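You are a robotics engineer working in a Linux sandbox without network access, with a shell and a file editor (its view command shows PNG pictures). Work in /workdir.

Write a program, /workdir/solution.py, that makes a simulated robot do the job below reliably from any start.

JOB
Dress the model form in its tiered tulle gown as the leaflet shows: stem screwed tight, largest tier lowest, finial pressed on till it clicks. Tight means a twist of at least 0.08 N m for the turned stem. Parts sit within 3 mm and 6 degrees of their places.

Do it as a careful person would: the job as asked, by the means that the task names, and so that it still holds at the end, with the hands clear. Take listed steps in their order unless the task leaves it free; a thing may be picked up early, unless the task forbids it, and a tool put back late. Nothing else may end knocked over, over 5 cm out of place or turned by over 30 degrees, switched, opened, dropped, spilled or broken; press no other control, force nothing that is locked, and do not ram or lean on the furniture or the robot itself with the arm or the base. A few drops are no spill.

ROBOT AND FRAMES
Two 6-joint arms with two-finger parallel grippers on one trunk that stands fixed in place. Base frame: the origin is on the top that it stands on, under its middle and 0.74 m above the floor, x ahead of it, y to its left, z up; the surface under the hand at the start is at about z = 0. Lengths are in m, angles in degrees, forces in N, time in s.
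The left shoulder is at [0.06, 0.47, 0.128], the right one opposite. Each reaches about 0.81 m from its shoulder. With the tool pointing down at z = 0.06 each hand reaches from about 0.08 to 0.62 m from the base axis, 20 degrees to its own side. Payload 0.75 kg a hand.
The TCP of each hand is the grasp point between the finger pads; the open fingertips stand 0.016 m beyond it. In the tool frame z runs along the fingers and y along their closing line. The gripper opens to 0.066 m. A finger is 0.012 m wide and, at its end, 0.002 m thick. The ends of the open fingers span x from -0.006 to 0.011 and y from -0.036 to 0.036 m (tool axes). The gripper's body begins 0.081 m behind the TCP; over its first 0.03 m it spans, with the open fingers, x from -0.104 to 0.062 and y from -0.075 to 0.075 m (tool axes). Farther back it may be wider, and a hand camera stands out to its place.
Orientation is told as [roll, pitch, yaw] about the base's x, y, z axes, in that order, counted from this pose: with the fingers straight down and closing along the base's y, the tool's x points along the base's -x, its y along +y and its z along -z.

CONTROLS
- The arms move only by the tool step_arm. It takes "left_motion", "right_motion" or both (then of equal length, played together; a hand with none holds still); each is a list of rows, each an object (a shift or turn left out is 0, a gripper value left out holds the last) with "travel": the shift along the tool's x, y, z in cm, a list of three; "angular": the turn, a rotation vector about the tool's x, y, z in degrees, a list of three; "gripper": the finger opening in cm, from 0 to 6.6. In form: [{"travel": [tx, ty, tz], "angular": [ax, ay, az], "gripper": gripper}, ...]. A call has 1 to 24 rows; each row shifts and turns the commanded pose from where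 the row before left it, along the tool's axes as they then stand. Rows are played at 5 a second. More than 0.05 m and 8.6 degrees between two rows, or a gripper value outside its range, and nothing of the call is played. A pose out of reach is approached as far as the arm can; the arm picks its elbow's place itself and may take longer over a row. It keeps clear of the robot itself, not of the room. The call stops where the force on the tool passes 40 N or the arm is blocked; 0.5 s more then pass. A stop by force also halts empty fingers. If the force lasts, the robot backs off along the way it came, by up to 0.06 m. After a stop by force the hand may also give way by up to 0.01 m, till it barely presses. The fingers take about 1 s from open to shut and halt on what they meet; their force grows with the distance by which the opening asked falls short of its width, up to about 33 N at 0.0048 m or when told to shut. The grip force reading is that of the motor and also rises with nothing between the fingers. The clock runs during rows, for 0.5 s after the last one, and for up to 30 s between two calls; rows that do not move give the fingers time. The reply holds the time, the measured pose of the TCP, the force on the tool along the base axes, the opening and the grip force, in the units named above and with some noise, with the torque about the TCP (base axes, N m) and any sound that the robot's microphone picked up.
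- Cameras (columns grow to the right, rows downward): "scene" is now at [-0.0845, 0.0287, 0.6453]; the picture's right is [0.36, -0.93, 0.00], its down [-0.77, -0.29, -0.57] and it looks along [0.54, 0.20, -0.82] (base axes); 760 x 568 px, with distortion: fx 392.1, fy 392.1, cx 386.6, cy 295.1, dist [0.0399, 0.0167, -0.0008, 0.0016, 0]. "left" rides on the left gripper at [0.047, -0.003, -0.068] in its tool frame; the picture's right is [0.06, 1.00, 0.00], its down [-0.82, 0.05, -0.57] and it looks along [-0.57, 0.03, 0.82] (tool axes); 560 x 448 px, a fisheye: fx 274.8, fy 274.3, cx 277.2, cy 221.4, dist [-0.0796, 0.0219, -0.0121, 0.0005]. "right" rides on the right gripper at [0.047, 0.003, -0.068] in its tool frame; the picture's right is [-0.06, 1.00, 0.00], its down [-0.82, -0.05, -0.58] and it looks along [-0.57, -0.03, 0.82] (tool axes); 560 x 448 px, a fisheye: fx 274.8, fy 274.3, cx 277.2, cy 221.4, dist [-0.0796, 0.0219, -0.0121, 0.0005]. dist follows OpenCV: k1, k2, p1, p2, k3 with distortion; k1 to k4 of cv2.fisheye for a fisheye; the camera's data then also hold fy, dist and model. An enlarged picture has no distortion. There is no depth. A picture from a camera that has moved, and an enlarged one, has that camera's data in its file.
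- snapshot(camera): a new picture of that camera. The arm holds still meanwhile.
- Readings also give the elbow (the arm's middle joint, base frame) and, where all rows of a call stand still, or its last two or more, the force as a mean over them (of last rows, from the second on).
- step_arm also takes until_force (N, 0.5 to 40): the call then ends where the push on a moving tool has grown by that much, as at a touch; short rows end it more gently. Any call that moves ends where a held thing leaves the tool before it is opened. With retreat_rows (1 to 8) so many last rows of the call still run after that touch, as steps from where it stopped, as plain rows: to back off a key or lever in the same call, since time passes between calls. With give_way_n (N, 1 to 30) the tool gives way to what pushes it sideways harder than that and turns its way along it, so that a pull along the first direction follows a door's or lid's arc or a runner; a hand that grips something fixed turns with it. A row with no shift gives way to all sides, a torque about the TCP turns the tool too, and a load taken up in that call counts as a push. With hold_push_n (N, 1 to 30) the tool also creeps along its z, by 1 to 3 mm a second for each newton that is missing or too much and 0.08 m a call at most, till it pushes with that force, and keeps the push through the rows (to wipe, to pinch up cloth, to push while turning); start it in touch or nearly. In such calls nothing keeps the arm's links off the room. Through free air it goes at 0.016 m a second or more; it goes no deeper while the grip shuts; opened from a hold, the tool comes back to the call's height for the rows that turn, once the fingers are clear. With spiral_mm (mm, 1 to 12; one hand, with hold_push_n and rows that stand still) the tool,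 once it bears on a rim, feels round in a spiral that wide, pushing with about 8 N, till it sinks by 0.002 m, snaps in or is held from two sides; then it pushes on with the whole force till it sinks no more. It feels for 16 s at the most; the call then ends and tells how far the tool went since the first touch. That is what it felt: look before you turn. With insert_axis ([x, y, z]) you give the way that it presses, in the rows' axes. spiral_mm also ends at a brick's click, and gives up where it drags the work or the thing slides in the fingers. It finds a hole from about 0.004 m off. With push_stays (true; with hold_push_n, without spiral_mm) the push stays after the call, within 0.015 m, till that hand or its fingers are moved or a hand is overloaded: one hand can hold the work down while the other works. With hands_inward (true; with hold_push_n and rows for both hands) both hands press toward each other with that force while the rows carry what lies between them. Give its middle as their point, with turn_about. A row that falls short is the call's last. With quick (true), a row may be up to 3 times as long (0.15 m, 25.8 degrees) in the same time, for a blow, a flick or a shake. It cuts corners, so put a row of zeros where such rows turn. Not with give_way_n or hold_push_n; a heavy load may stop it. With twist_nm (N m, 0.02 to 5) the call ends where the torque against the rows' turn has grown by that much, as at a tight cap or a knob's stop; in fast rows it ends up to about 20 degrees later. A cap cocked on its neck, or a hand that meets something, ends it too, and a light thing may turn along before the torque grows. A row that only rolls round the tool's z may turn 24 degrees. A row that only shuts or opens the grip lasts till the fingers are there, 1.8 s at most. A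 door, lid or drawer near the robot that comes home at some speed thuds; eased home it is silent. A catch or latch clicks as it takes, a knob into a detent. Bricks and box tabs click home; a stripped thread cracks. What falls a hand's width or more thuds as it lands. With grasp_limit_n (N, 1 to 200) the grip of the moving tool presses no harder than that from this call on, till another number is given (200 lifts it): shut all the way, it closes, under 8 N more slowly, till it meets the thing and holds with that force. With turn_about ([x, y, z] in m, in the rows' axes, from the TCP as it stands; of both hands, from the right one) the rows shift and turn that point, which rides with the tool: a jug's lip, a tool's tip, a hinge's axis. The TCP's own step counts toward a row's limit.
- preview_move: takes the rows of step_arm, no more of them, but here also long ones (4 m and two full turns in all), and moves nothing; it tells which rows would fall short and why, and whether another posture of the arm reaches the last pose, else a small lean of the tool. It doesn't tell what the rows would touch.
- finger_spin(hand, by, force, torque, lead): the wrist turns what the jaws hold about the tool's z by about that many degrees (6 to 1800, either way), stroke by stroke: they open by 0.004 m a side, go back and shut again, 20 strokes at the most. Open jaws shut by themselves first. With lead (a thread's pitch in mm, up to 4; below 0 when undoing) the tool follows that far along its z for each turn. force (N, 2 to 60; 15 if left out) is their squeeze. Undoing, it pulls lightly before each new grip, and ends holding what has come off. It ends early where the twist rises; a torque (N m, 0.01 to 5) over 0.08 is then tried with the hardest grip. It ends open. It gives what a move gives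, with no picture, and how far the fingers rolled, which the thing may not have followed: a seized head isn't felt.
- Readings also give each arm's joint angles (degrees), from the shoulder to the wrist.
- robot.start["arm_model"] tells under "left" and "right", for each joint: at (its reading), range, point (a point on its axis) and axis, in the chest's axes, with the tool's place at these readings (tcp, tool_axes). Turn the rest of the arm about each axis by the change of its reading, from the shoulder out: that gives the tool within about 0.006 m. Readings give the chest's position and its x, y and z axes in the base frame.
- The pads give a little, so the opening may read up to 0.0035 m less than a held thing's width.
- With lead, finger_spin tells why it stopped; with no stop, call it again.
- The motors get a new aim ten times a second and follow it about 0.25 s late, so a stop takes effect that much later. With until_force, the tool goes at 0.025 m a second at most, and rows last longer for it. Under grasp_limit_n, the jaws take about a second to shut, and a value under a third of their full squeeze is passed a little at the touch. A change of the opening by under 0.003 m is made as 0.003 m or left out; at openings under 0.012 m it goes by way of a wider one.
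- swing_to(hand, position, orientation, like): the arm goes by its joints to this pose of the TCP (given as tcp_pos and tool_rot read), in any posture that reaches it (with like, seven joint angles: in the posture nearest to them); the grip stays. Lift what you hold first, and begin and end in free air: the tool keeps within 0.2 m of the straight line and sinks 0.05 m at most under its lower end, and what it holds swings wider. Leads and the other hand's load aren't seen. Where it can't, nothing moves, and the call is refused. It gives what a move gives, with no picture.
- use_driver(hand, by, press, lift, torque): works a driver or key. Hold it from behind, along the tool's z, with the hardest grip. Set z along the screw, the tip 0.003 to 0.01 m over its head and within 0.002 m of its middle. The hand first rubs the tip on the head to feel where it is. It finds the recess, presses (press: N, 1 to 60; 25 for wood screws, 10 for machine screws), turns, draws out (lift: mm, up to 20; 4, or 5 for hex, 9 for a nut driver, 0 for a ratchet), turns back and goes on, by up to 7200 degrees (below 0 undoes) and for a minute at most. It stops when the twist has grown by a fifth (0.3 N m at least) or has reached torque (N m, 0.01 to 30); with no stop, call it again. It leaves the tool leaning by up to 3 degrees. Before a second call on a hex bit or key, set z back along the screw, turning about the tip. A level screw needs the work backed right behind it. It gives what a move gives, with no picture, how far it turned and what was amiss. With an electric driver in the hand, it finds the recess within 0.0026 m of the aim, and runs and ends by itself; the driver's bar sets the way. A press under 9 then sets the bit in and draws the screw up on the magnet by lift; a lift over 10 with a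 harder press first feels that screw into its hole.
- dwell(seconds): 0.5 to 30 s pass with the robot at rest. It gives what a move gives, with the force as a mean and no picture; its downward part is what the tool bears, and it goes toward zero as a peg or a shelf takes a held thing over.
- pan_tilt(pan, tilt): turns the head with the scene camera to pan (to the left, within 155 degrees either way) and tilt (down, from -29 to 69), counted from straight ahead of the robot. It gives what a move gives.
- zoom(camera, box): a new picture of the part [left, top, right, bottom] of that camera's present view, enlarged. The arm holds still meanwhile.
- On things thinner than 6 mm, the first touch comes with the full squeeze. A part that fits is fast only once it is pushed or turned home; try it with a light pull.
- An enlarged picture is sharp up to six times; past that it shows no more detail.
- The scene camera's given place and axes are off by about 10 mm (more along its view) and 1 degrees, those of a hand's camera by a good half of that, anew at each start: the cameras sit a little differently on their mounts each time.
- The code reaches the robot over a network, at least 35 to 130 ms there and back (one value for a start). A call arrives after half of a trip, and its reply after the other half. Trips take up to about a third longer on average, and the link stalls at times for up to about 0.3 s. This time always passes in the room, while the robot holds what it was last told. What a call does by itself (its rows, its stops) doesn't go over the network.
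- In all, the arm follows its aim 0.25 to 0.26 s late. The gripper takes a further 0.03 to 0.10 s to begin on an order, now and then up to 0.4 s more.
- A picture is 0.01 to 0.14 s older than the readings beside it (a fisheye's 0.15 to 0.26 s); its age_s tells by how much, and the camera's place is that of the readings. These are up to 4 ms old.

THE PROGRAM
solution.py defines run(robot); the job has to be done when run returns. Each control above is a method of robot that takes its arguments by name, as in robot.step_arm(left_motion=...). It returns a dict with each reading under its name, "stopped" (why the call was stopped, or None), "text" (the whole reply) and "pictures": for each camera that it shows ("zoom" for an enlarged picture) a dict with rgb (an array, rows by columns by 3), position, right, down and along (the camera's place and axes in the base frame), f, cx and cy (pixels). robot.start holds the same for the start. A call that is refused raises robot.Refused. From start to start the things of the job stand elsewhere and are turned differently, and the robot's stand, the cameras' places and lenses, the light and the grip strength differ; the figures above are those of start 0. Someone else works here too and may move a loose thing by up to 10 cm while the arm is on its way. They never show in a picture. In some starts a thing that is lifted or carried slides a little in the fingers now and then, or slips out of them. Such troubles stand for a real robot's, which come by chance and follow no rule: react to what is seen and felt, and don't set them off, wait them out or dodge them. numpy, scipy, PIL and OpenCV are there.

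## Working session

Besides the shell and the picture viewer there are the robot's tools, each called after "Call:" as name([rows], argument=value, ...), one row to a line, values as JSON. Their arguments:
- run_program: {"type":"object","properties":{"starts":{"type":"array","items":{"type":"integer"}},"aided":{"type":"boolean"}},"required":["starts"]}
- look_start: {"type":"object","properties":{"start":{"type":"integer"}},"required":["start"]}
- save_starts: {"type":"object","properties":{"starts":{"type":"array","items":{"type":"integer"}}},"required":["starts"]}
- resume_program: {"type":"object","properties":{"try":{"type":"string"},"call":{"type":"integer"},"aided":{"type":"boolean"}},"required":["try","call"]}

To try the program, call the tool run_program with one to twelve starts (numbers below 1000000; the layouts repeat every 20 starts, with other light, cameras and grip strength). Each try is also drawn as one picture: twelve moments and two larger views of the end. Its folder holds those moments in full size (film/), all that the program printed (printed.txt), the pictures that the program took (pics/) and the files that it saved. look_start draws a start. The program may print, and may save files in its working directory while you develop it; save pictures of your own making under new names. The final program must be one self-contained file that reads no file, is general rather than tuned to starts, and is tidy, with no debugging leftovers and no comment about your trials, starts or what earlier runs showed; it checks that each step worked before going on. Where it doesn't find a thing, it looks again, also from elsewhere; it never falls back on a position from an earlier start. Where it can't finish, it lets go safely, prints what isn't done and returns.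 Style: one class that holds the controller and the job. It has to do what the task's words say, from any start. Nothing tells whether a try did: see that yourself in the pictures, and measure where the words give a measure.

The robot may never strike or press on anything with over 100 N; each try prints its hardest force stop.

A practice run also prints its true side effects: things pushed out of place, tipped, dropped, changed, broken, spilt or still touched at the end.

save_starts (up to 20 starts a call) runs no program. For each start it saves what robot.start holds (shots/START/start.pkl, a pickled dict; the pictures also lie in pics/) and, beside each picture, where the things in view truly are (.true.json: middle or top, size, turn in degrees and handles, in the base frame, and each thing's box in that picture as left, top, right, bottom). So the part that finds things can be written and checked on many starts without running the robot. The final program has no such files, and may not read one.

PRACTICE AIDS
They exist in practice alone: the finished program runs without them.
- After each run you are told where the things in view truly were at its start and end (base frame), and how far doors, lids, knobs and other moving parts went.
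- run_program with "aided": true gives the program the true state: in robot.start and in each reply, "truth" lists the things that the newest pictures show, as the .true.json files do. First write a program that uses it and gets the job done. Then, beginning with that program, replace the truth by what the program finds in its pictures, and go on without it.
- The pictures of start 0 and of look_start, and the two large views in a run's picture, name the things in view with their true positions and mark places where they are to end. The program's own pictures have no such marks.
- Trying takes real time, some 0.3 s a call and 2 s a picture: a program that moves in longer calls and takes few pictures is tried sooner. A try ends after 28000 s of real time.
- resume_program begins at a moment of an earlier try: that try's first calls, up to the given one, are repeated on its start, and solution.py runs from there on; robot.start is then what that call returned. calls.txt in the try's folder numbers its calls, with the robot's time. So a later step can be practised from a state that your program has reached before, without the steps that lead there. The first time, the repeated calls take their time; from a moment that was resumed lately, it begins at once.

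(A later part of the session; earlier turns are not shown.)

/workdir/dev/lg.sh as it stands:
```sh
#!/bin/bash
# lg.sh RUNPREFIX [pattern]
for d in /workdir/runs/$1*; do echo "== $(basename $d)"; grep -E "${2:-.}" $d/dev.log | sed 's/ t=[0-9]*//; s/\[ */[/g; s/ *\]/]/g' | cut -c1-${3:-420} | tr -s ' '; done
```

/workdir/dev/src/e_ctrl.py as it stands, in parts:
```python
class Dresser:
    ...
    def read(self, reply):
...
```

Call:
run_program(starts=[60,61,62,63,64,65,66,67])

```text
start 60: the program ran to its end; ended at 811 s after 909 calls; force stops 0; side effects: none; picture: runs/034_start60/film.png
truly, at the start (base frame, m): model form foot middle [0.288, 0.11, 0.017], turned -93.0 degrees; hoop cage middle [0.185, -0.145, 0.038], turned 103.0 degrees; largest tulle tier middle [0.391, 0.477, 0.056], turned -140.0 degrees; large tulle tier middle [0.442, 0.234, 0.046], turned 90.0 degrees; medium tulle tier middle [0.421, -0.078, 0.04], turned -79.0 degrees; small tulle tier middle [0.444, 0.072, 0.033], turned 84.0 degrees; satin sash middle [0.279, 0.29, 0.014], turned 141.0 degrees; model bodice middle [0.134, 0.168, 0.04], turned 169.0 degrees; neck ruff middle [0.18, 0.36, 0.006], turned 26.0 degrees; pearl choker middle [0.125, 0.066, 0.004], turned -38.0 degrees; turned stem middle [0.263, 0.007, 0.014], turned 19.0 degrees; neck finial middle [0.199, 0.258, 0.01], turned -110.0 degrees; double bearing middle [0.295, -0.25, 0.015], turned -90.0 degrees; half bearing middle [0.22, -0.25, 0.008], turned -90.0 degrees; double bearing middle [0.295, -0.306, 0.015], turned -90.0 degrees; half bearing middle [0.22, -0.306, 0.008], turned -90.0 degrees
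truly, at the end (base frame, m): model form foot middle [0.288, 0.11, 0.017], turned -93.0 degrees; hoop cage middle [0.288, 0.109, 0.058], turned 123.0 degrees; largest tulle tier middle [0.289, 0.109, 0.062], turned 160.0 degrees; large tulle tier middle [0.289, 0.109, 0.094], turned 50.0 degrees; medium tulle tier middle [0.289, 0.108, 0.123], turned -74.0 degrees; small tulle tier middle [0.289, 0.108, 0.152], turned 128.0 degrees; satin sash middle [0.289, 0.108, 0.186], turned 101.0 degrees; model bodice middle [0.289, 0.109, 0.228], turned -161.0 degrees; neck ruff middle [0.289, 0.108, 0.246], turned 7.0 degrees; pearl choker middle [0.289, 0.109, 0.255], turned -37.0 degrees; turned stem middle [0.288, 0.11, 0.046], turned -90.0 degrees; neck finial middle [0.289, 0.108, 0.273], turned 106.0 degrees; rubber buffer middle [0.295, -0.418, 0.007], turned -90.0 degrees; feed block middle [0.445, -0.5, 0.027], turned -90.0 degrees; half bearing middle [0.22, -0.418, 0.008], turned -90.0 degrees; rubber buffer middle [0.295, -0.362, 0.007], turned -90.0 degrees
me, mm(part.pivot), self.robot.truth.get(part.name, {}).get('centre'))
    ~~~~~~~~~~~~~~^^^^^^
  File "solution.py", line 1549, in put_on
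    self.look_after(self.screw(part) if part.name == 'stem' else self.press(part), part)
                                                                 ~~~~~~~~~~^^^^^^
  File "solution.py", line 1762, in press
    finally: del self.follow; self.say('PRESS', ' '.join(rows))
                 ^^^^^^^^^^^
AttributeError: 'Dev' object has no attribute 'follow'

start 61: the program ran to its end; ended at 702 s after 618 calls; force stops 0; side effects: none; picture: runs/034_start61/film.png
truly, at the start (base frame, m): model form foot middle [0.241, 0.108, 0.017], turned 173.0 degrees; hoop cage middle [0.136, -0.07, 0.038], turned -27.0 degrees; largest tulle tier middle [0.435, 0.428, 0.056], turned 90.0 degrees; large tulle tier middle [0.429, 0.243, 0.046], turned 82.0 degrees; medium tulle tier middle [0.416, -0.099, 0.04], turned 28.0 degrees; small tulle tier middle [0.384, 0.067, 0.033], turned 76.0 degrees; satin sash middle [0.213, 0.243, 0.014], turned 139.0 degrees; model bodice middle [0.102, 0.139, 0.04], turned -157.0 degrees; neck ruff middle [0.273, 0.328, 0.006], turned -10.0 degrees; pearl choker middle [0.293, 0.219, 0.004], turned 167.0 degrees; turned stem middle [0.099, 0.232, 0.014], turned 59.0 degrees; neck finial middle [0.275, 0.442, 0.01], turned 143.0 degrees; feed block middle [0.445, -0.5, 0.027], turned -90.0 degrees; rubber buffer middle [0.295, -0.418, 0.007], turned -90.0 degrees; thumb nut middle [0.445, -0.595, 0.008], turned 90.0 degrees; fluter yoke middle [0.39, -0.325, 0.014], turned -90.0 degrees
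truly, at the end (base frame, m): model form foot middle [0.241, 0.107, 0.017], turned 172.0 degrees; largest tulle tier middle [0.242, 0.107, 0.062], turned 40.0 degrees; large tulle tier middle [0.242, 0.106, 0.094], turned 48.0 degrees; medium tulle tier middle [0.242, 0.106, 0.123], turned 48.0 degrees; small tulle tier middle [0.242, 0.106, 0.152], turned 45.0 degrees; satin sash middle [0.243, 0.106, 0.186], turned 148.0 degrees; model bodice middle [0.242, 0.106, 0.228], turned -119.0 degrees; neck ruff middle [0.243, 0.106, 0.246], turned -51.0 degrees; pearl choker middle [0.243, 0.106, 0.255], turned -42.0 degrees; turned stem middle [0.241, 0.107, 0.046], turned 83.0 degrees; neck finial middle [0.243, 0.105, 0.273], turned 129.0 degrees; rubber buffer middle [0.295, -0.418, 0.007], turned -90.0 degrees; half bearing middle [0.22, -0.418, 0.008], turned -90.0 degrees; feed block middle [0.445, -0.5, 0.027], turned -90.0 degrees; rubber buffer middle [0.295, -0.362, 0.007], turned -90.0 degrees; half bearing middle [0.22, -0.362, 0.008], turned -90.0 degrees
Setback: the hoop cage is not where it was
me, mm(part.pivot), self.robot.truth.get(part.name, {}).get('centre'))
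    ~~~~~~~~~~~~~~^^^^^^
  File "solution.py", line 1549, in put_on
    self.look_after(self.screw(part) if part.name == 'stem' else self.press(part), part)
                                                                 ~~~~~~~~~~^^^^^^
  File "solution.py", line 1762, in press
    finally: del self.follow; self.say('PRESS', ' '.join(rows))
                 ^^^^^^^^^^^
AttributeError: 'Dev' object has no attribute 'follow'

start 62: the program ran to its end; ended at 756 s after 831 calls; force stops 0; side effects: none; picture: runs/034_start62/film.png
truly, at the start (base frame, m): model form foot middle [0.196, 0.177, 0.017], turned -154.0 degrees; hoop cage middle [0.318, -0.026, 0.038], turned -122.0 degrees; largest tulle tier middle [0.411, 0.437, 0.056], turned 90.0 degrees; large tulle tier middle [0.44, 0.255, 0.046], turned 90.0 degrees; medium tulle tier middle [0.514, -0.116, 0.04], turned -170.0 degrees; small tulle tier middle [0.465, 0.08, 0.033], turned 90.0 degrees; satin sash middle [0.312, 0.149, 0.014], turned 130.0 degrees; model bodice middle [0.255, 0.498, 0.04], turned 170.0 degrees; neck ruff middle [0.065, 0.335, 0.006], turned 69.0 degrees; pearl choker middle [0.093, 0.077, 0.004], turned -96.0 degrees; turned stem middle [0.258, 0.325, 0.014], turned 68.0 degrees; neck finial middle [0.264, 0.425, 0.01], turned -85.0 degrees; feed block middle [0.445, -0.5, 0.027], turned -90.0 degrees; rubber buffer middle [0.295, -0.418, 0.007], turned -90.0 degrees; thumb nut middle [0.445, -0.595, 0.008], turned 90.0 degrees; fluter yoke middle [0.39, -0.325, 0.014], turned -90.0 degrees
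truly, at the end (base frame, m): model form foot middle [0.197, 0.176, 0.017], turned -155.0 degrees; hoop cage middle [0.197, 0.176, 0.058], turned -81.0 degrees; largest tulle tier middle [0.197, 0.176, 0.062], turned 31.0 degrees; large tulle tier middle [0.197, 0.176, 0.094], turned 70.0 degrees; medium tulle tier middle [0.197, 0.176, 0.123], turned -109.0 degrees; small tulle tier middle [0.197, 0.176, 0.152], turned 100.0 degrees; satin sash middle [0.197, 0.176, 0.186], turned 61.0 degrees; model bodice middle [0.199, 0.176, 0.228], turned 92.0 degrees; neck ruff middle [0.198, 0.176, 0.246], turned 72.0 degrees; pearl choker middle [0.197, 0.176, 0.255], turned 147.0 degrees; turned stem middle [0.197, 0.176, 0.046], turned 82.0 degrees; neck finial middle [0.198, 0.176, 0.273], turned -147.0 degrees; rubber buffer middle [0.295, -0.418, 0.007], turned -90.0 degrees; feed block middle [0.445, -0.5, 0.027], turned -90.0 degrees; half bearing middle [0.22, -0.418, 0.008], turned -90.0 degrees; rubber buffer middle [0.295, -0.362, 0.007], turned -90.0 degrees
Setback: the hoop cage is not where it was
me, mm(part.pivot), self.robot.truth.get(part.name, {}).get('centre'))
    ~~~~~~~~~~~~~~^^^^^^
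  File "solution.py", line 1549, in put_on
    self.look_after(self.screw(part) if part.name == 'stem' else self.press(part), part)
                                                                 ~~~~~~~~~~^^^^^^
  File "solution.py", line 1762, in press
    finally: del self.follow; self.say('PRESS', ' '.join(rows))
                 ^^^^^^^^^^^
AttributeError: 'Dev' object has no attribute 'follow'

start 63: the program ran to its end; ended at 1003 s after 962 calls; force stops 0; side effects: none; picture: runs/034_start63/film.png
truly, at the start (base frame, m): model form foot middle [0.273, 0.075, 0.017], turned -2.0 degrees; hoop cage middle [0.269, -0.127, 0.038], turned -45.0 degrees; largest tulle tier middle [0.386, 0.451, 0.056], turned 89.0 degrees; large tulle tier middle [0.44, 0.255, 0.046], turned 90.0 degrees; medium tulle tier middle [0.47, -0.157, 0.04], turned 106.0 degrees; small tulle tier middle [0.413, 0.036, 0.033], turned 65.0 degrees; satin sash middle [0.189, 0.306, 0.014], turned -99.0 degrees; model bodice middle [0.247, 0.428, 0.04], turned -16.0 degrees; neck ruff middle [0.294, 0.269, 0.006], turned -112.0 degrees; pearl choker middle [0.153, 0.047, 0.004], turned -27.0 degrees; turned stem middle [0.316, 0.188, 0.014], turned -135.0 degrees; neck finial middle [0.209, 0.246, 0.01], turned -149.0 degrees; feed block middle [0.445, -0.5, 0.027], turned -90.0 degrees; rubber buffer middle [0.295, -0.418, 0.007], turned -90.0 degrees; thumb nut middle [0.445, -0.595, 0.008], turned 90.0 degrees; fluter yoke middle [0.39, -0.325, 0.014], turned -90.0 degrees
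truly, at the end (base frame, m): model form foot middle [0.152, 0.182, 0.017], turned 18.0 degrees; hoop cage middle [0.152, 0.182, 0.058], turned -66.0 degrees; largest tulle tier middle [0.152, 0.181, 0.062], turned 8.0 degrees; large tulle tier middle [0.152, 0.181, 0.094], turned 50.0 degrees; medium tulle tier middle [0.152, 0.181, 0.123], turned -175.0 degrees; small tulle tier middle [0.152, 0.181, 0.152], turned 5.0 degrees; satin sash middle [0.152, 0.181, 0.186], turned -58.0 degrees; model bodice middle [0.15, 0.181, 0.228], turned -74.0 degrees; neck ruff middle [0.151, 0.181, 0.246], turned -172.0 degrees; pearl choker middle [0.151, 0.181, 0.255], turned 62.0 degrees; turned stem middle [0.152, 0.182, 0.046], turned 152.0 degrees; neck finial middle [0.152, 0.181, 0.273], turned 100.0 degrees; rubber buffer middle [0.295, -0.418, 0.007], turned -90.0 degrees; feed block middle [0.445, -0.5, 0.027], turned -90.0 degrees; half bearing middle [0.22, -0.418, 0.008], turned -90.0 degrees; rubber buffer middle [0.295, -0.362, 0.007], turned -90.0 degrees
Setback: the left arm stopped: stopped in row 2 (left hand): the held thing left the tool; the commanded pose is now the measured one
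Setback: the left arm stopped: stopped in row 4 (left hand): the arm was blocked; the commanded pose is now the measured one
Setback: the left arm stopped: stopped in row 5 (left hand): the arm was blocked; the commanded pose is now the measured one
Setback: the left arm stopped: stopped in row 5 (left hand): the arm was blocked; the commanded pose is now the measured one
Setback: the turned stem is not in the fingers
me, mm(part.pivot), self.robot.truth.get(part.name, {}).get('centre'))
    ~~~~~~~~~~~~~~^^^^^^
  File "solution.py", line 1549, in put_on
    self.look_after(self.screw(part) if part.name == 'stem' else self.press(part), part)
                                                                 ~~~~~~~~~~^^^^^^
  File "solution.py", line 1762, in press
    finally: del self.follow; self.say('PRESS', ' '.join(rows))
                 ^^^^^^^^^^^
AttributeError: 'Dev' object has no attribute 'follow'

start 64: the program ran to its end; ended at 810 s after 771 calls; force stops 0; side effects: none; picture: runs/034_start64/film.png
truly, at the start (base frame, m): model form foot middle [0.317, 0.054, 0.017], turned -115.0 degrees; hoop cage middle [0.153, 0.089, 0.038], turned -87.0 degrees; largest tulle tier middle [0.436, 0.455, 0.056], turned 88.0 degrees; large tulle tier middle [0.396, 0.231, 0.046], turned 84.0 degrees; medium tulle tier middle [0.316, -0.138, 0.04], turned 108.0 degrees; small tulle tier middle [0.456, 0.08, 0.033], turned 88.0 degrees; satin sash middle [0.208, 0.202, 0.014], turned 132.0 degrees; model bodice middle [0.271, 0.381, 0.04], turned 176.0 degrees; neck ruff middle [0.092, 0.283, 0.006], turned 114.0 degrees; pearl choker middle [0.271, 0.284, 0.004], turned -110.0 degrees; turned stem middle [0.189, 0.314, 0.014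], turned -19.0 degrees; neck finial middle [0.285, 0.467, 0.01], turned 63.0 degrees; feed block middle [0.445, -0.5, 0.027], turned -90.0 degrees; rubber buffer middle [0.295, -0.418, 0.007], turned -90.0 degrees; thumb nut middle [0.445, -0.595, 0.008], turned 90.0 degrees; fluter yoke middle [0.39, -0.325, 0.014], turned -90.0 degrees
truly, at the end (base frame, m): model form foot middle [0.317, 0.055, 0.017], turned -115.0 degrees; hoop cage middle [0.317, 0.054, 0.058], turned -58.0 degrees; largest tulle tier middle [0.317, 0.054, 0.062], turned 39.0 degrees; large tulle tier middle [0.318, 0.054, 0.094], turned 84.0 degrees; medium tulle tier middle [0.317, 0.053, 0.123], turned 104.0 degrees; small tulle tier middle [0.318, 0.053, 0.152], turned 161.0 degrees; satin sash middle [0.318, 0.053, 0.186], turned 92.0 degrees; model bodice middle [0.319, 0.054, 0.228], turned 177.0 degrees; neck ruff middle [0.319, 0.053, 0.246], turned 154.0 degrees; pearl choker middle [0.319, 0.053, 0.255], turned -110.0 degrees; turned stem middle [0.317, 0.055, 0.046], turned -2.0 degrees; neck finial middle [0.319, 0.053, 0.273], turned 106.0 degrees; rubber buffer middle [0.295, -0.418, 0.007], turned -90.0 degrees; half bearing middle [0.22, -0.418, 0.008], turned -90.0 degrees; feed block middle [0.445, -0.5, 0.027], turned -90.0 degrees; rubber buffer middle [0.295, -0.362, 0.007], turned -90.0 degrees
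Setback: the turned stem does not go onto the foot
me, mm(part.pivot), self.robot.truth.get(part.name, {}).get('centre'))
    ~~~~~~~~~~~~~~^^^^^^
  File "solution.py", line 1549, in put_on
    self.look_after(self.screw(part) if part.name == 'stem' else self.press(part), part)
                                                                 ~~~~~~~~~~^^^^^^
  File "solution.py", line 1762, in press
    finally: del self.follow; self.say('PRESS', ' '.join(rows))
                 ^^^^^^^^^^^
AttributeError: 'Dev' object has no attribute 'follow'

start 65: the program ran to its end; ended at 877 s after 898 calls; force stops 0; side effects: none; picture: runs/034_start65/film.png
truly, at the start (base frame, m): model form foot middle [0.079, 0.225, 0.017], turned -90.0 degrees; hoop cage middle [0.192, -0.08, 0.038], turned -75.0 degrees; largest tulle tier middle [0.38, 0.464, 0.056], turned -88.0 degrees; large tulle tier middle [0.411, 0.279, 0.046], turned 89.0 degrees; medium tulle tier middle [0.464, -0.151, 0.04], turned 177.0 degrees; small tulle tier middle [0.439, 0.001, 0.033], turned 100.0 degrees; satin sash middle [0.389, 0.124, 0.014], turned 155.0 degrees; model bodice middle [0.223, 0.093, 0.04], turned -15.0 degrees; neck ruff middle [0.244, 0.179, 0.006], turned -29.0 degrees; pearl choker middle [0.328, -0.012, 0.004], turned -69.0 degrees; turned stem middle [0.179, 0.271, 0.014], turned -128.0 degrees; neck finial middle [0.305, 0.091, 0.01], turned 175.0 degrees; feed block middle [0.445, -0.5, 0.027], turned -90.0 degrees; rubber buffer middle [0.295, -0.418, 0.007], turned -90.0 degrees; thumb nut middle [0.445, -0.595, 0.008], turned 90.0 degrees; fluter yoke middle [0.39, -0.325, 0.014], turned -90.0 degrees
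truly, at the end (base frame, m): model form foot middle [0.079, 0.225, 0.017], turned -91.0 degrees; hoop cage middle [0.079, 0.225, 0.058], turned -126.0 degrees; largest tulle tier middle [0.079, 0.224, 0.062], turned 151.0 degrees; large tulle tier middle [0.079, 0.224, 0.094], turned 0.0 degrees; medium tulle tier middle [0.079, 0.224, 0.123], turned 157.0 degrees; small tulle tier middle [0.079, 0.223, 0.152], turned 40.0 degrees; satin sash middle [0.079, 0.223, 0.186], turned 64.0 degrees; model bodice middle [0.078, 0.222, 0.228], turned -44.0 degrees; neck ruff middle [0.078, 0.222, 0.246], turned -108.0 degrees; pearl choker middle [0.079, 0.222, 0.255], turned -118.0 degrees; turned stem middle [0.079, 0.225, 0.046], turned 93.0 degrees; neck finial middle [0.078, 0.223, 0.273], turned 81.0 degrees; rubber buffer middle [0.295, -0.418, 0.007], turned -90.0 degrees; feed block middle [0.445, -0.5, 0.027], turned -90.0 degrees; half bearing middle [0.22, -0.418, 0.008], turned -90.0 degrees; rubber buffer middle [0.295, -0.362, 0.007], turned -90.0 degrees
Setback: the turned stem does not go onto the foot
me, mm(part.pivot), self.robot.truth.get(part.name, {}).get('centre'))
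    ~~~~~~~~~~~~~~^^^^^^
  File "solution.py", line 1549, in put_on
    self.look_after(self.screw(part) if part.name == 'stem' else self.press(part), part)
                                                                 ~~~~~~~~~~^^^^^^
  File "solution.py", line 1762, in press
    finally: del self.follow; self.say('PRESS', ' '.join(rows))
                 ^^^^^^^^^^^
AttributeError: 'Dev' object has no attribute 'follow'

start 66: the program ran to its end; ended at 1010 s after 4123 calls; force stops 0; side effects: none; picture: runs/034_start66/film.png
truly, at the start (base frame, m): model form foot middle [0.271, 0.069, 0.017], turned -67.0 degrees; hoop cage middle [0.202, -0.149, 0.038], turned 5.0 degrees; largest tulle tier middle [0.43, 0.44, 0.056], turned 90.0 degrees; large tulle tier middle [0.44, 0.255, 0.046], turned 90.0 degrees; medium tulle tier middle [0.422, -0.152, 0.04], turned 94.0 degrees; small tulle tier middle [0.459, 0.095, 0.033], turned 85.0 degrees; satin sash middle [0.267, 0.19, 0.014], turned -121.0 degrees; model bodice middle [0.225, 0.279, 0.04], turned 168.0 degrees; neck ruff middle [0.287, 0.475, 0.006], turned -22.0 degrees; pearl choker middle [0.405, -0.009, 0.004], turned 13.0 degrees; turned stem middle [0.1, 0.15, 0.014], turned -97.0 degrees; neck finial middle [0.047, 0.341, 0.01], turned -177.0 degrees; double bearing middle [0.295, -0.25, 0.015], turned -90.0 degrees; half bearing middle [0.22, -0.25, 0.008], turned -90.0 degrees; chalk cartridge middle [0.395, 0.635, 0.022], turned 90.0 degrees; double bearing middle [0.295, -0.306, 0.015], turned -90.0 degrees
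truly, at the end (base frame, m): model form foot middle [0.271, 0.068, 0.017], turned -67.0 degrees; largest tulle tier middle [0.272, 0.069, 0.062], turned 30.0 degrees; large tulle tier middle [0.272, 0.068, 0.094], turned 48.0 degrees; medium tulle tier middle [0.272, 0.069, 0.123], turned 106.0 degrees; small tulle tier middle [0.271, 0.068, 0.152], turned 116.0 degrees; satin sash middle [0.272, 0.068, 0.186], turned 131.0 degrees; model bodice middle [0.272, 0.069, 0.228], turned 159.0 degrees; neck ruff middle [0.271, 0.068, 0.246], turned -133.0 degrees; pearl choker middle [0.271, 0.068, 0.255], turned 63.0 degrees; neck finial middle [0.047, 0.341, 0.01], turned -177.0 degrees; rubber buffer middle [0.295, -0.418, 0.007], turned -90.0 degrees; feed block middle [0.445, -0.5, 0.027], turned -90.0 degrees; half bearing middle [0.22, -0.418, 0.008], turned -90.0 degrees; rubber buffer middle [0.295, -0.362, 0.007], turned -90.0 degrees; half bearing middle [0.22, -0.362, 0.008], turned -90.0 degrees; double bearing middle [0.295, -0.306, 0.015], turned -90.0 degrees
Setback: the right arm stopped: stopped in row 5 (right hand): the held thing left the tool; the commanded pose is now the measured one
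Setback: no hand can get at the finial
Setback: no hand can get at the finial
Setback: no hand can get at the finial
Setback: no hand can get at the finial
Setback: no hand can get at the finial
Setback: no hand can get at the finial
Setback: no hand can get at the finial
Setback: no hand can get at the finial
Setback: no hand can get at the finial
Setback: no hand can get at the finial
Setback: no hand can get at the finial
Setback: no hand can get at the finial
Setback: no hand can get at the finial
Setback: no hand can get at the finial
Setback: no hand can get at the finial
Setback: no hand can get at the finial
Setback: no hand can get at the finial
Setback: no hand can get at the finial
Setback: no hand can get at the finial
Not done: finial

start 67: the program ran to its end; ended at 779 s after 934 calls; force stops 0; side effects: none; picture: runs/034_start67/film.png
truly, at the start (base frame, m): model form foot middle [0.231, -0.031, 0.017], turned 171.0 degrees; hoop cage middle [0.23, -0.161, 0.038], turned 90.0 degrees; largest tulle tier middle [0.409, 0.449, 0.056], turned 94.0 degrees; large tulle tier middle [0.389, 0.25, 0.046], turned 94.0 degrees; medium tulle tier middle [0.415, -0.111, 0.04], turned -160.0 degrees; small tulle tier middle [0.425, 0.054, 0.033], turned 91.0 degrees; satin sash middle [0.262, 0.353, 0.014], turned -18.0 degrees; model bodice middle [0.145, 0.13, 0.04], turned -177.0 degrees; neck ruff middle [0.131, 0.35, 0.006], turned 12.0 degrees; pearl choker middle [0.25, 0.13, 0.004], turned 36.0 degrees; turned stem middle [0.213, 0.274, 0.014], turned 95.0 degrees; neck finial middle [0.266, 0.493, 0.01], turned -165.0 degrees; feed block middle [0.445, -0.5, 0.027], turned -90.0 degrees; rubber buffer middle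 [0.295, -0.418, 0.007], turned -90.0 degrees; thumb nut middle [0.445, -0.595, 0.008], turned 90.0 degrees; fluter yoke middle [0.39, -0.325, 0.014], turned -90.0 degrees
truly, at the end (base frame, m): model form foot middle [0.231, -0.03, 0.017], turned 170.0 degrees; hoop cage middle [0.231, -0.03, 0.058], turned 89.0 degrees; largest tulle tier middle [0.231, -0.03, 0.062], turned 34.0 degrees; large tulle tier middle [0.232, -0.03, 0.094], turned 64.0 degrees; medium tulle tier middle [0.232, -0.03, 0.123], turned -139.0 degrees; small tulle tier middle [0.232, -0.031, 0.152], turned 70.0 degrees; satin sash middle [0.233, -0.031, 0.186], turned -60.0 degrees; model bodice middle [0.234, -0.03, 0.228], turned 130.0 degrees; neck ruff middle [0.233, -0.031, 0.246], turned 133.0 degrees; pearl choker middle [0.233, -0.031, 0.255], turned 102.0 degrees; turned stem middle [0.231, -0.03, 0.046], turned -98.0 degrees; neck finial middle [0.233, -0.03, 0.273], turned 133.0 degrees; chalk cartridge middle [0.395, 0.635, 0.022], turned 90.0 degrees; chalk puffer middle [0.315, 0.709, 0.022], turned -90.0 degrees; puffer lid middle [0.395, 0.71, 0.015], turned 90.0 degrees; puffer ball middle [0.475, 0.685, 0.025], turned 90.0 degrees
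me, mm(part.pivot), self.robot.truth.get(part.name, {}).get('centre'))
    ~~~~~~~~~~~~~~^^^^^^
  File "solution.py", line 1549, in put_on
    self.look_after(self.screw(part) if part.name == 'stem' else self.press(part), part)
                                                                 ~~~~~~~~~~^^^^^^
  File "solution.py", line 1762, in press
    finally: del self.follow; self.say('PRESS', ' '.join(rows))
                 ^^^^^^^^^^^
AttributeError: 'Dev' object has no attribute 'follow'
```

```bash
cd /workdir; for d in runs/034_start*; do echo -n "$(basename $d) "; python3 - $d <<'EOF'
import sys,re,numpy as np
L=open(sys.argv[1]+'/dev.log').read()
P=[(m.group(1),np.array(m.group(2).split(),float)) for m in re.finditer(r'DONE (\w+) \[([^\]]*)\]',L)]
print(' '.join(f"{n[:3]} {p[0]-P[0][1][0]:.1f},{p[1]-P[0][1][1]:.1f}" for n,p in P))
EOF
done; dev/lg.sh 034_start63 'MOVE|PRINT|LOWER|SCREW|settle|picked|CHECK|fit .* (foot|stem)' 330 | head -70
```

```text
034_start60 ste 0.0,0.0 cag 0.5,0.1 lar 0.6,-1.2 lar 0.7,-1.5 med 1.0,-1.8 sma 1.2,-1.9 sas 1.4,-1.5 bod 1.9,-2.5 ruf 1.6,-2.3 cho 1.7,-2.8
034_start61 ste 0.0,0.0 cag -0.8,0.0 lar -0.4,-0.3 lar -0.2,-1.0 med -0.4,-1.3 sma 0.1,-0.6 sas 0.2,-1.1 bod 0.9,-1.5 ruf 0.3,-0.8 cho 0.8,-1.2
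034_start62 ste 0.0,0.0 cag -0.3,-0.1 lar -0.8,0.3 lar -0.1,-0.2 med -0.6,-1.0 sma 0.3,0.6 sas 0.5,0.7 bod 0.8,0.6 ruf 0.7,0.6 cho 0.7,0.7
034_start63 ste 0.0,0.0 cag -0.1,-0.8 lar 0.3,-1.1 lar 0.6,-1.2 med 0.1,-1.6 sma 0.8,-0.4 sas 0.3,-1.1 bod -0.3,-0.9 ruf -0.6,-1.0 cho -0.7,-1.5
034_start64 ste 0.0,0.0 cag 0.0,-0.2 lar 0.5,-0.5 lar 0.5,-1.0 med 0.2,-2.0 sma 0.4,-1.2 sas 0.8,-1.3 bod 1.4,-1.0 ruf 1.6,-1.3 cho 1.9,-1.7
034_start65 ste 0.0,0.0 cag 0.2,-0.1 lar -0.4,-0.6 lar -0.8,-0.3 med -0.7,-0.9 sma -0.8,-1.9 sas -0.8,-2.5 bod -0.8,-2.0 ruf -0.6,-2.6 cho -0.8,-3.2
034_start66 ste 0.0,0.0 cag -0.7,-0.7 lar 0.3,0.2 lar 0.4,-0.4 med 0.1,0.0 sma 0.0,-0.2 sas -0.2,-0.5 bod 0.1,-0.9 ruf -0.5,-0.5 cho -0.4,-0.7
034_start67 ste 0.0,0.0 cag 0.0,0.4 lar -0.3,1.1 lar 0.1,0.2 med 0.8,0.6 sma 0.6,0.1 sas 0.8,-0.1 bod 1.4,0.7 ruf 1.3,1.3 cho 1.8,0.9
== 034_start63
[1] CHECKPOINT foot
[12] fit scene foot r4 pw 0.63 at [259.5 69.1 23.9] mv [-4.6 -0.4 7.9] tilt 0.7 dt 0.7
[13] fit scene stem r4 pw 0.43 at [294.7 188.1 16.2] mv [-1.8 -0.6 2.2] tilt 90.4 dt 2.1
[30] fit right foot r30 pw 0.45 at [261.2 88.7 10.1] mv [3.3 8.2 -5.9] tilt 2.1 dt 2.1
[31] fit right foot r5 pw 0.36 at [261.2 89.1 10.9] mv [0. 0.4 0.8] tilt 1.2 dt 1.5
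[38] fit right foot r20 pw 0.54 at [249.4 87.5 9.7] mv [-7.2 8.1 -6.3] tilt 2.8 dt 2.8
[47] fit scene foot r4 pw 0.59 at [257.3 79.7 15.7] mv [0.3 -0.2 -0.3] tilt 0.5 dt 0.5
[50] fit scene stem r4 pw 0.46 at [297.8 193. 13.2] mv [0.2 0.1 -0.4] tilt 90.1 dt 0.7
[76] fit scene stem r4 pw 0.44 at [327.2 193.3 13.6] mv [-0.1 0. 0.] tilt 90.2 dt 0.7
[81] fit scene stem r4 pw 0.44 at [327.2 193.3 13.5] mv [-0. 0.1 -0.1] tilt 90.1 dt 0.8
[85] CHECKPOINT stem
[86] fit scene foot r8 pw 0.58 at [286.1 80.1 16.6] mv [-0.2 -0.4 0.6] tilt 0.6 dt 0.6
[88] fit scene stem r4 pw 0.45 at [327.2 193.2 13.5] mv [-0. 0. -0.1] tilt 90.0 dt 0.9
[158] MOVE stem left from [327. 193. 14.] to [170. 180. 13.] lean 1.0 -0.0 
[160] fit left stem r15 pw 0.40 at [327.4 193.2 13.4] mv [0.2 0. -0.2] tilt 90.0 dt 0.7
[167] fit left stem r8 pw 0.44 at [328.5 192.7 38.] mv [0.9 0.5 0.6] tilt 89.7 dt 0.4
[167] picked load [-0.1 0. 13.6] F [-0.27 -0.12 -2.41] w 26.7 ff 18.9
[169] fit left stem r8 pw 0.44 at [170.6 182.1 42.1] mv [1.1 0.7 -0.2] tilt 89.9 dt 0.0
[174] fit left stem r15 pw 0.46 at [170.7 178.7 13.5] mv [0.2 -0.6 0.1] tilt 89.4 dt 0.7
[241] MOVE stem left from [171. 179. 14.] to [290. 360. 26.] lean -37.0 52.0 
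[244] fit left stem r15 pw 0.40 at [170.7 179.2 12.7] mv [0. 0.5 -0.8] tilt 89.8 dt 0.5
[250] fit left stem r8 pw 0.44 at [169.5 179.5 38.4] mv [-0.6 -0.6 0.2] tilt 89.7 dt 0.1
[250] picked load [0.1 -1.2 14.1] F [-0.45 -0.17 -2.78] w 26.7 ff 19.5
[252] fit left stem r8 pw 0.46 at [287.8 359.4 55.2] mv [-0.3 -0.9 -1.] tilt 0.2 dt 0.3
[257] fit left stem r15 pw 0.42 at [290. 359. 26.2] mv [-0.6 -0.5 0.1] tilt 0.5 dt 0.5
[257] MOVE stem left from [290. 359. 26.] FORM [286. 80. 46.] lean -0.0 -0.0 
[259] fit left stem r15 pw 0.48 at [289.8 359.6 26.7] mv [-0.4 0.4 0.7] tilt 0.2 dt 0.2
[264] settle 0.8 z 26.0 -0.3,0.6,1.6:2 -0.7,-0.2,-1.3:2 0.5,-0.6,0.4:-1 0.7,-0.1,0.3:-1
[267] fit left stem r8 pw 0.43 at [289.5 360.7 51.6] mv [0.3 0.4 0.4] tilt 0.8 dt 0.9
[267] picked load [0.3 0.1 14.7] F [0.03 -0.32 -2.66] w 26.4 ff 18.8
[269] fit left stem r8 pw 0.47 at [284.3 79.2 82.] mv [0.1 0.4 0.3] tilt 0.9 dt 0.4
[270] fit left foot r6 pw 0.44 at [287.1 79.7 16.4] mv [0.8 -0.4 0.4] tilt 1.7 dt 1.7
[280] LOWER stem left 2.1 0.9,0.1,24.6:1.4 0.6,0.9,19.9:1.3 0.8,-0.2,17.0:1.4 0.3,0.1,16.4:1.0 -1.3,-0.3,13.5:1.4 -1.2,-0.3,13.3:4.0 1.1,0.0,10.4:1.8 1.1,0.3,7.8:1.7 0.2,0.4,4.3:10.0 0.6,-0.3,2.1:13.8
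[283] fit left stem r10 pw 0.50 at [286.4 80. 50.9] mv [0.1 -0.1 4.9] tilt 0.3 dt 0.3
[284] CHECKPOINT screw
[286] fit left stem r15 pw 0.52 at [286.4 80.2 50.6] mv [-0. 0.2 -0.2] tilt 0.5 dt 0.2
[291] settle 0.8 z 50.6 0.9,0.2,0.5:1 -0.4,1.5,-2.0:-0 -1.3,0.7,-1.9:-1 -0.0,-0.5,-0.2:-2
[297] settle 0.8 z 48.0 0.1,-2.1,1.9:1 -0.8,0.7,-1.1:1 0.3,1.3,-1.4:-0 1.3,-0.1,-0.1:-1 0.4,-0.6,0.2:-1
[341] settle 0.8 z 48.0 -0.6,-0.4,-0.6:-2 -0.3,-0.7,1.5:-1 0.6,-0.7,0.9:0 0.9,0.2,0.7:0 0.5,1.4,-0.5:-0 0.1,1.3,-1.6:0 -0.6,0.2,-1.1:-1
[366] settle 0.8 z 48.0 -0.7,-0.3,-2.4:-2 -0.5,0.1,2.1:-2 0.5,-1.3,3.2:-0 0.3,-0.2,-2.5:2 -0.0,1.4,-2.7:-1 1.2,-0.3,0.6:-1 0.2,-0.1,1.0:-1
[393] SCREW | 2 4 5 8 5 2 -1 1 2 2 -1 -3 3 | -2 0 6 4 3 2 1 3 1 -3 0 0 0 | 4 3 1 3 4 4 4 5 1 4 6 -2 3 | 1 2 2 2 2 1 -1 1 2 2 4 16 12 | 6 9 14 11
[393] PRINT Setback: the left arm stopped: stopped in row 2 (left hand): the held thing left the tool; the commanded pose is now the measured one
[398] CHECKPOINT stem
[400] fit left stem r20 pw 0.51 at [300.3 70.5 47.] mv [14. -9.6 1.] tilt 0.7 dt 0.7
[403] fit scene stem r4 pw 0.57 at [294.6 69.1 53.7] mv [-5.7 -1.3 6.6] tilt 0.3 dt 0.5
[406] MOVE stem left from [300. 70. 47.] FORM [286. 80. 46.] lean 0.0 -0.0 
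[408] fit left stem r15 pw 0.57 at [300.4 70.5 47.] mv [0.1 0. -0.] tilt 0.4 dt 0.3
[416] settle 0.8 z 47.0 -0.9,0.5,-0.3:1 0.6,1.4,-1.4:1 1.6,0.2,-1.4:0 0.1,0.1,-1.2:-1 -0.8,-0.0,1.1:-2 0.1,-1.5,1.1:-1 -0.5,1.1,0.1:-0
[419] fit left stem r8 pw 0.42 at [299.4 73.2 58.6] mv [-0.2 -0. -0.8] tilt 1.1 dt 0.6
[419] picked load [-1.2 0.6 16.3] F [-0.35 -0.27 -13.4] w 26.4 ff 19.0
[420] PRINT Setback: the left arm stopped: stopped in row 4 (left hand): the arm was blocked; the commanded pose is now the measured one
[422] MOVE stem left from [300. 70. 47.] to [170. 180. 26.] lean -0.0 -0.0 
[423] PRINT Setback: the left arm stopped: stopped in row 5 (left hand): the arm was blocked; the commanded pose is now the measured one
[425] MOVE stem left from [300. 70. 47.] to [170. 180. 26.] lean -0.0 -0.0 
[426] PRINT Setback: the left arm stopped: stopped in row 5 (left hand): the arm was blocked; the commanded pose is now the measured one
[428] MOVE stem left from [300. 70. 47.] to [290. 360. 26.] lean -0.0 -0.0 
[430] fit left stem r8 pw 0.32 at [293.2 356.5 60.8] mv [2.1 -3.2 1.] tilt 2.4 dt 3.5
[431] fit left stem r20 pw 0.31 at [292.9 356.8 64.1] mv [1.8 -2.9 4.4] tilt 2.4 dt 1.1
[431] PRINT Setback: the turned stem is not in the fingers
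[432] MOVE stem left from [300. 70. 47.] to [170. 180. 26.] lean -0.0 -0.0 
[434] fit left stem r8 pw 0.43 at [171.3 177.6 54.4] mv [2.3 -3.3 -2.] tilt 2.4 dt 2.4
[437] settle 2.0 z 33.1 2.0,-4.0,8.3:14 1.3,-3.4,8.4:-4 -1.0,1.7,8.6:-10
[441] fit left stem r15 pw 0.47 at [166.9 183.8 46.7] mv [-4.2 4. 13.3] tilt 0.5 dt 0.5
[443] CHECKPOINT stem
[444] fit scene foot r8 pw 0.03 at [283.4 72.6 26.2] mv [-2.9 -7.4 10.1] tilt 1.2 dt 1.2
[446] fit left foot r20 pw 0.12 at [287.5 77.3 35.1] mv [1.2 -2.7 19.1] tilt 3.3 dt 3.3
[448] fit left foot r20 pw 0.11 at [295.7 74.5 32.7] mv [9.4 -5.6 16.7] tilt 6.7 dt 6.7
[460] fit scene foot r4 pw 0.29 at [14.8 -0.5 12.5] mv [-0. -0.5 -3.5] tilt 2.9 dt 2.9
[463] fit left foot r4 pw 0.14 at [175.4 -93.1 46.8] mv [0.2 3.3 2.3] tilt 2.7 dt 2.6
```

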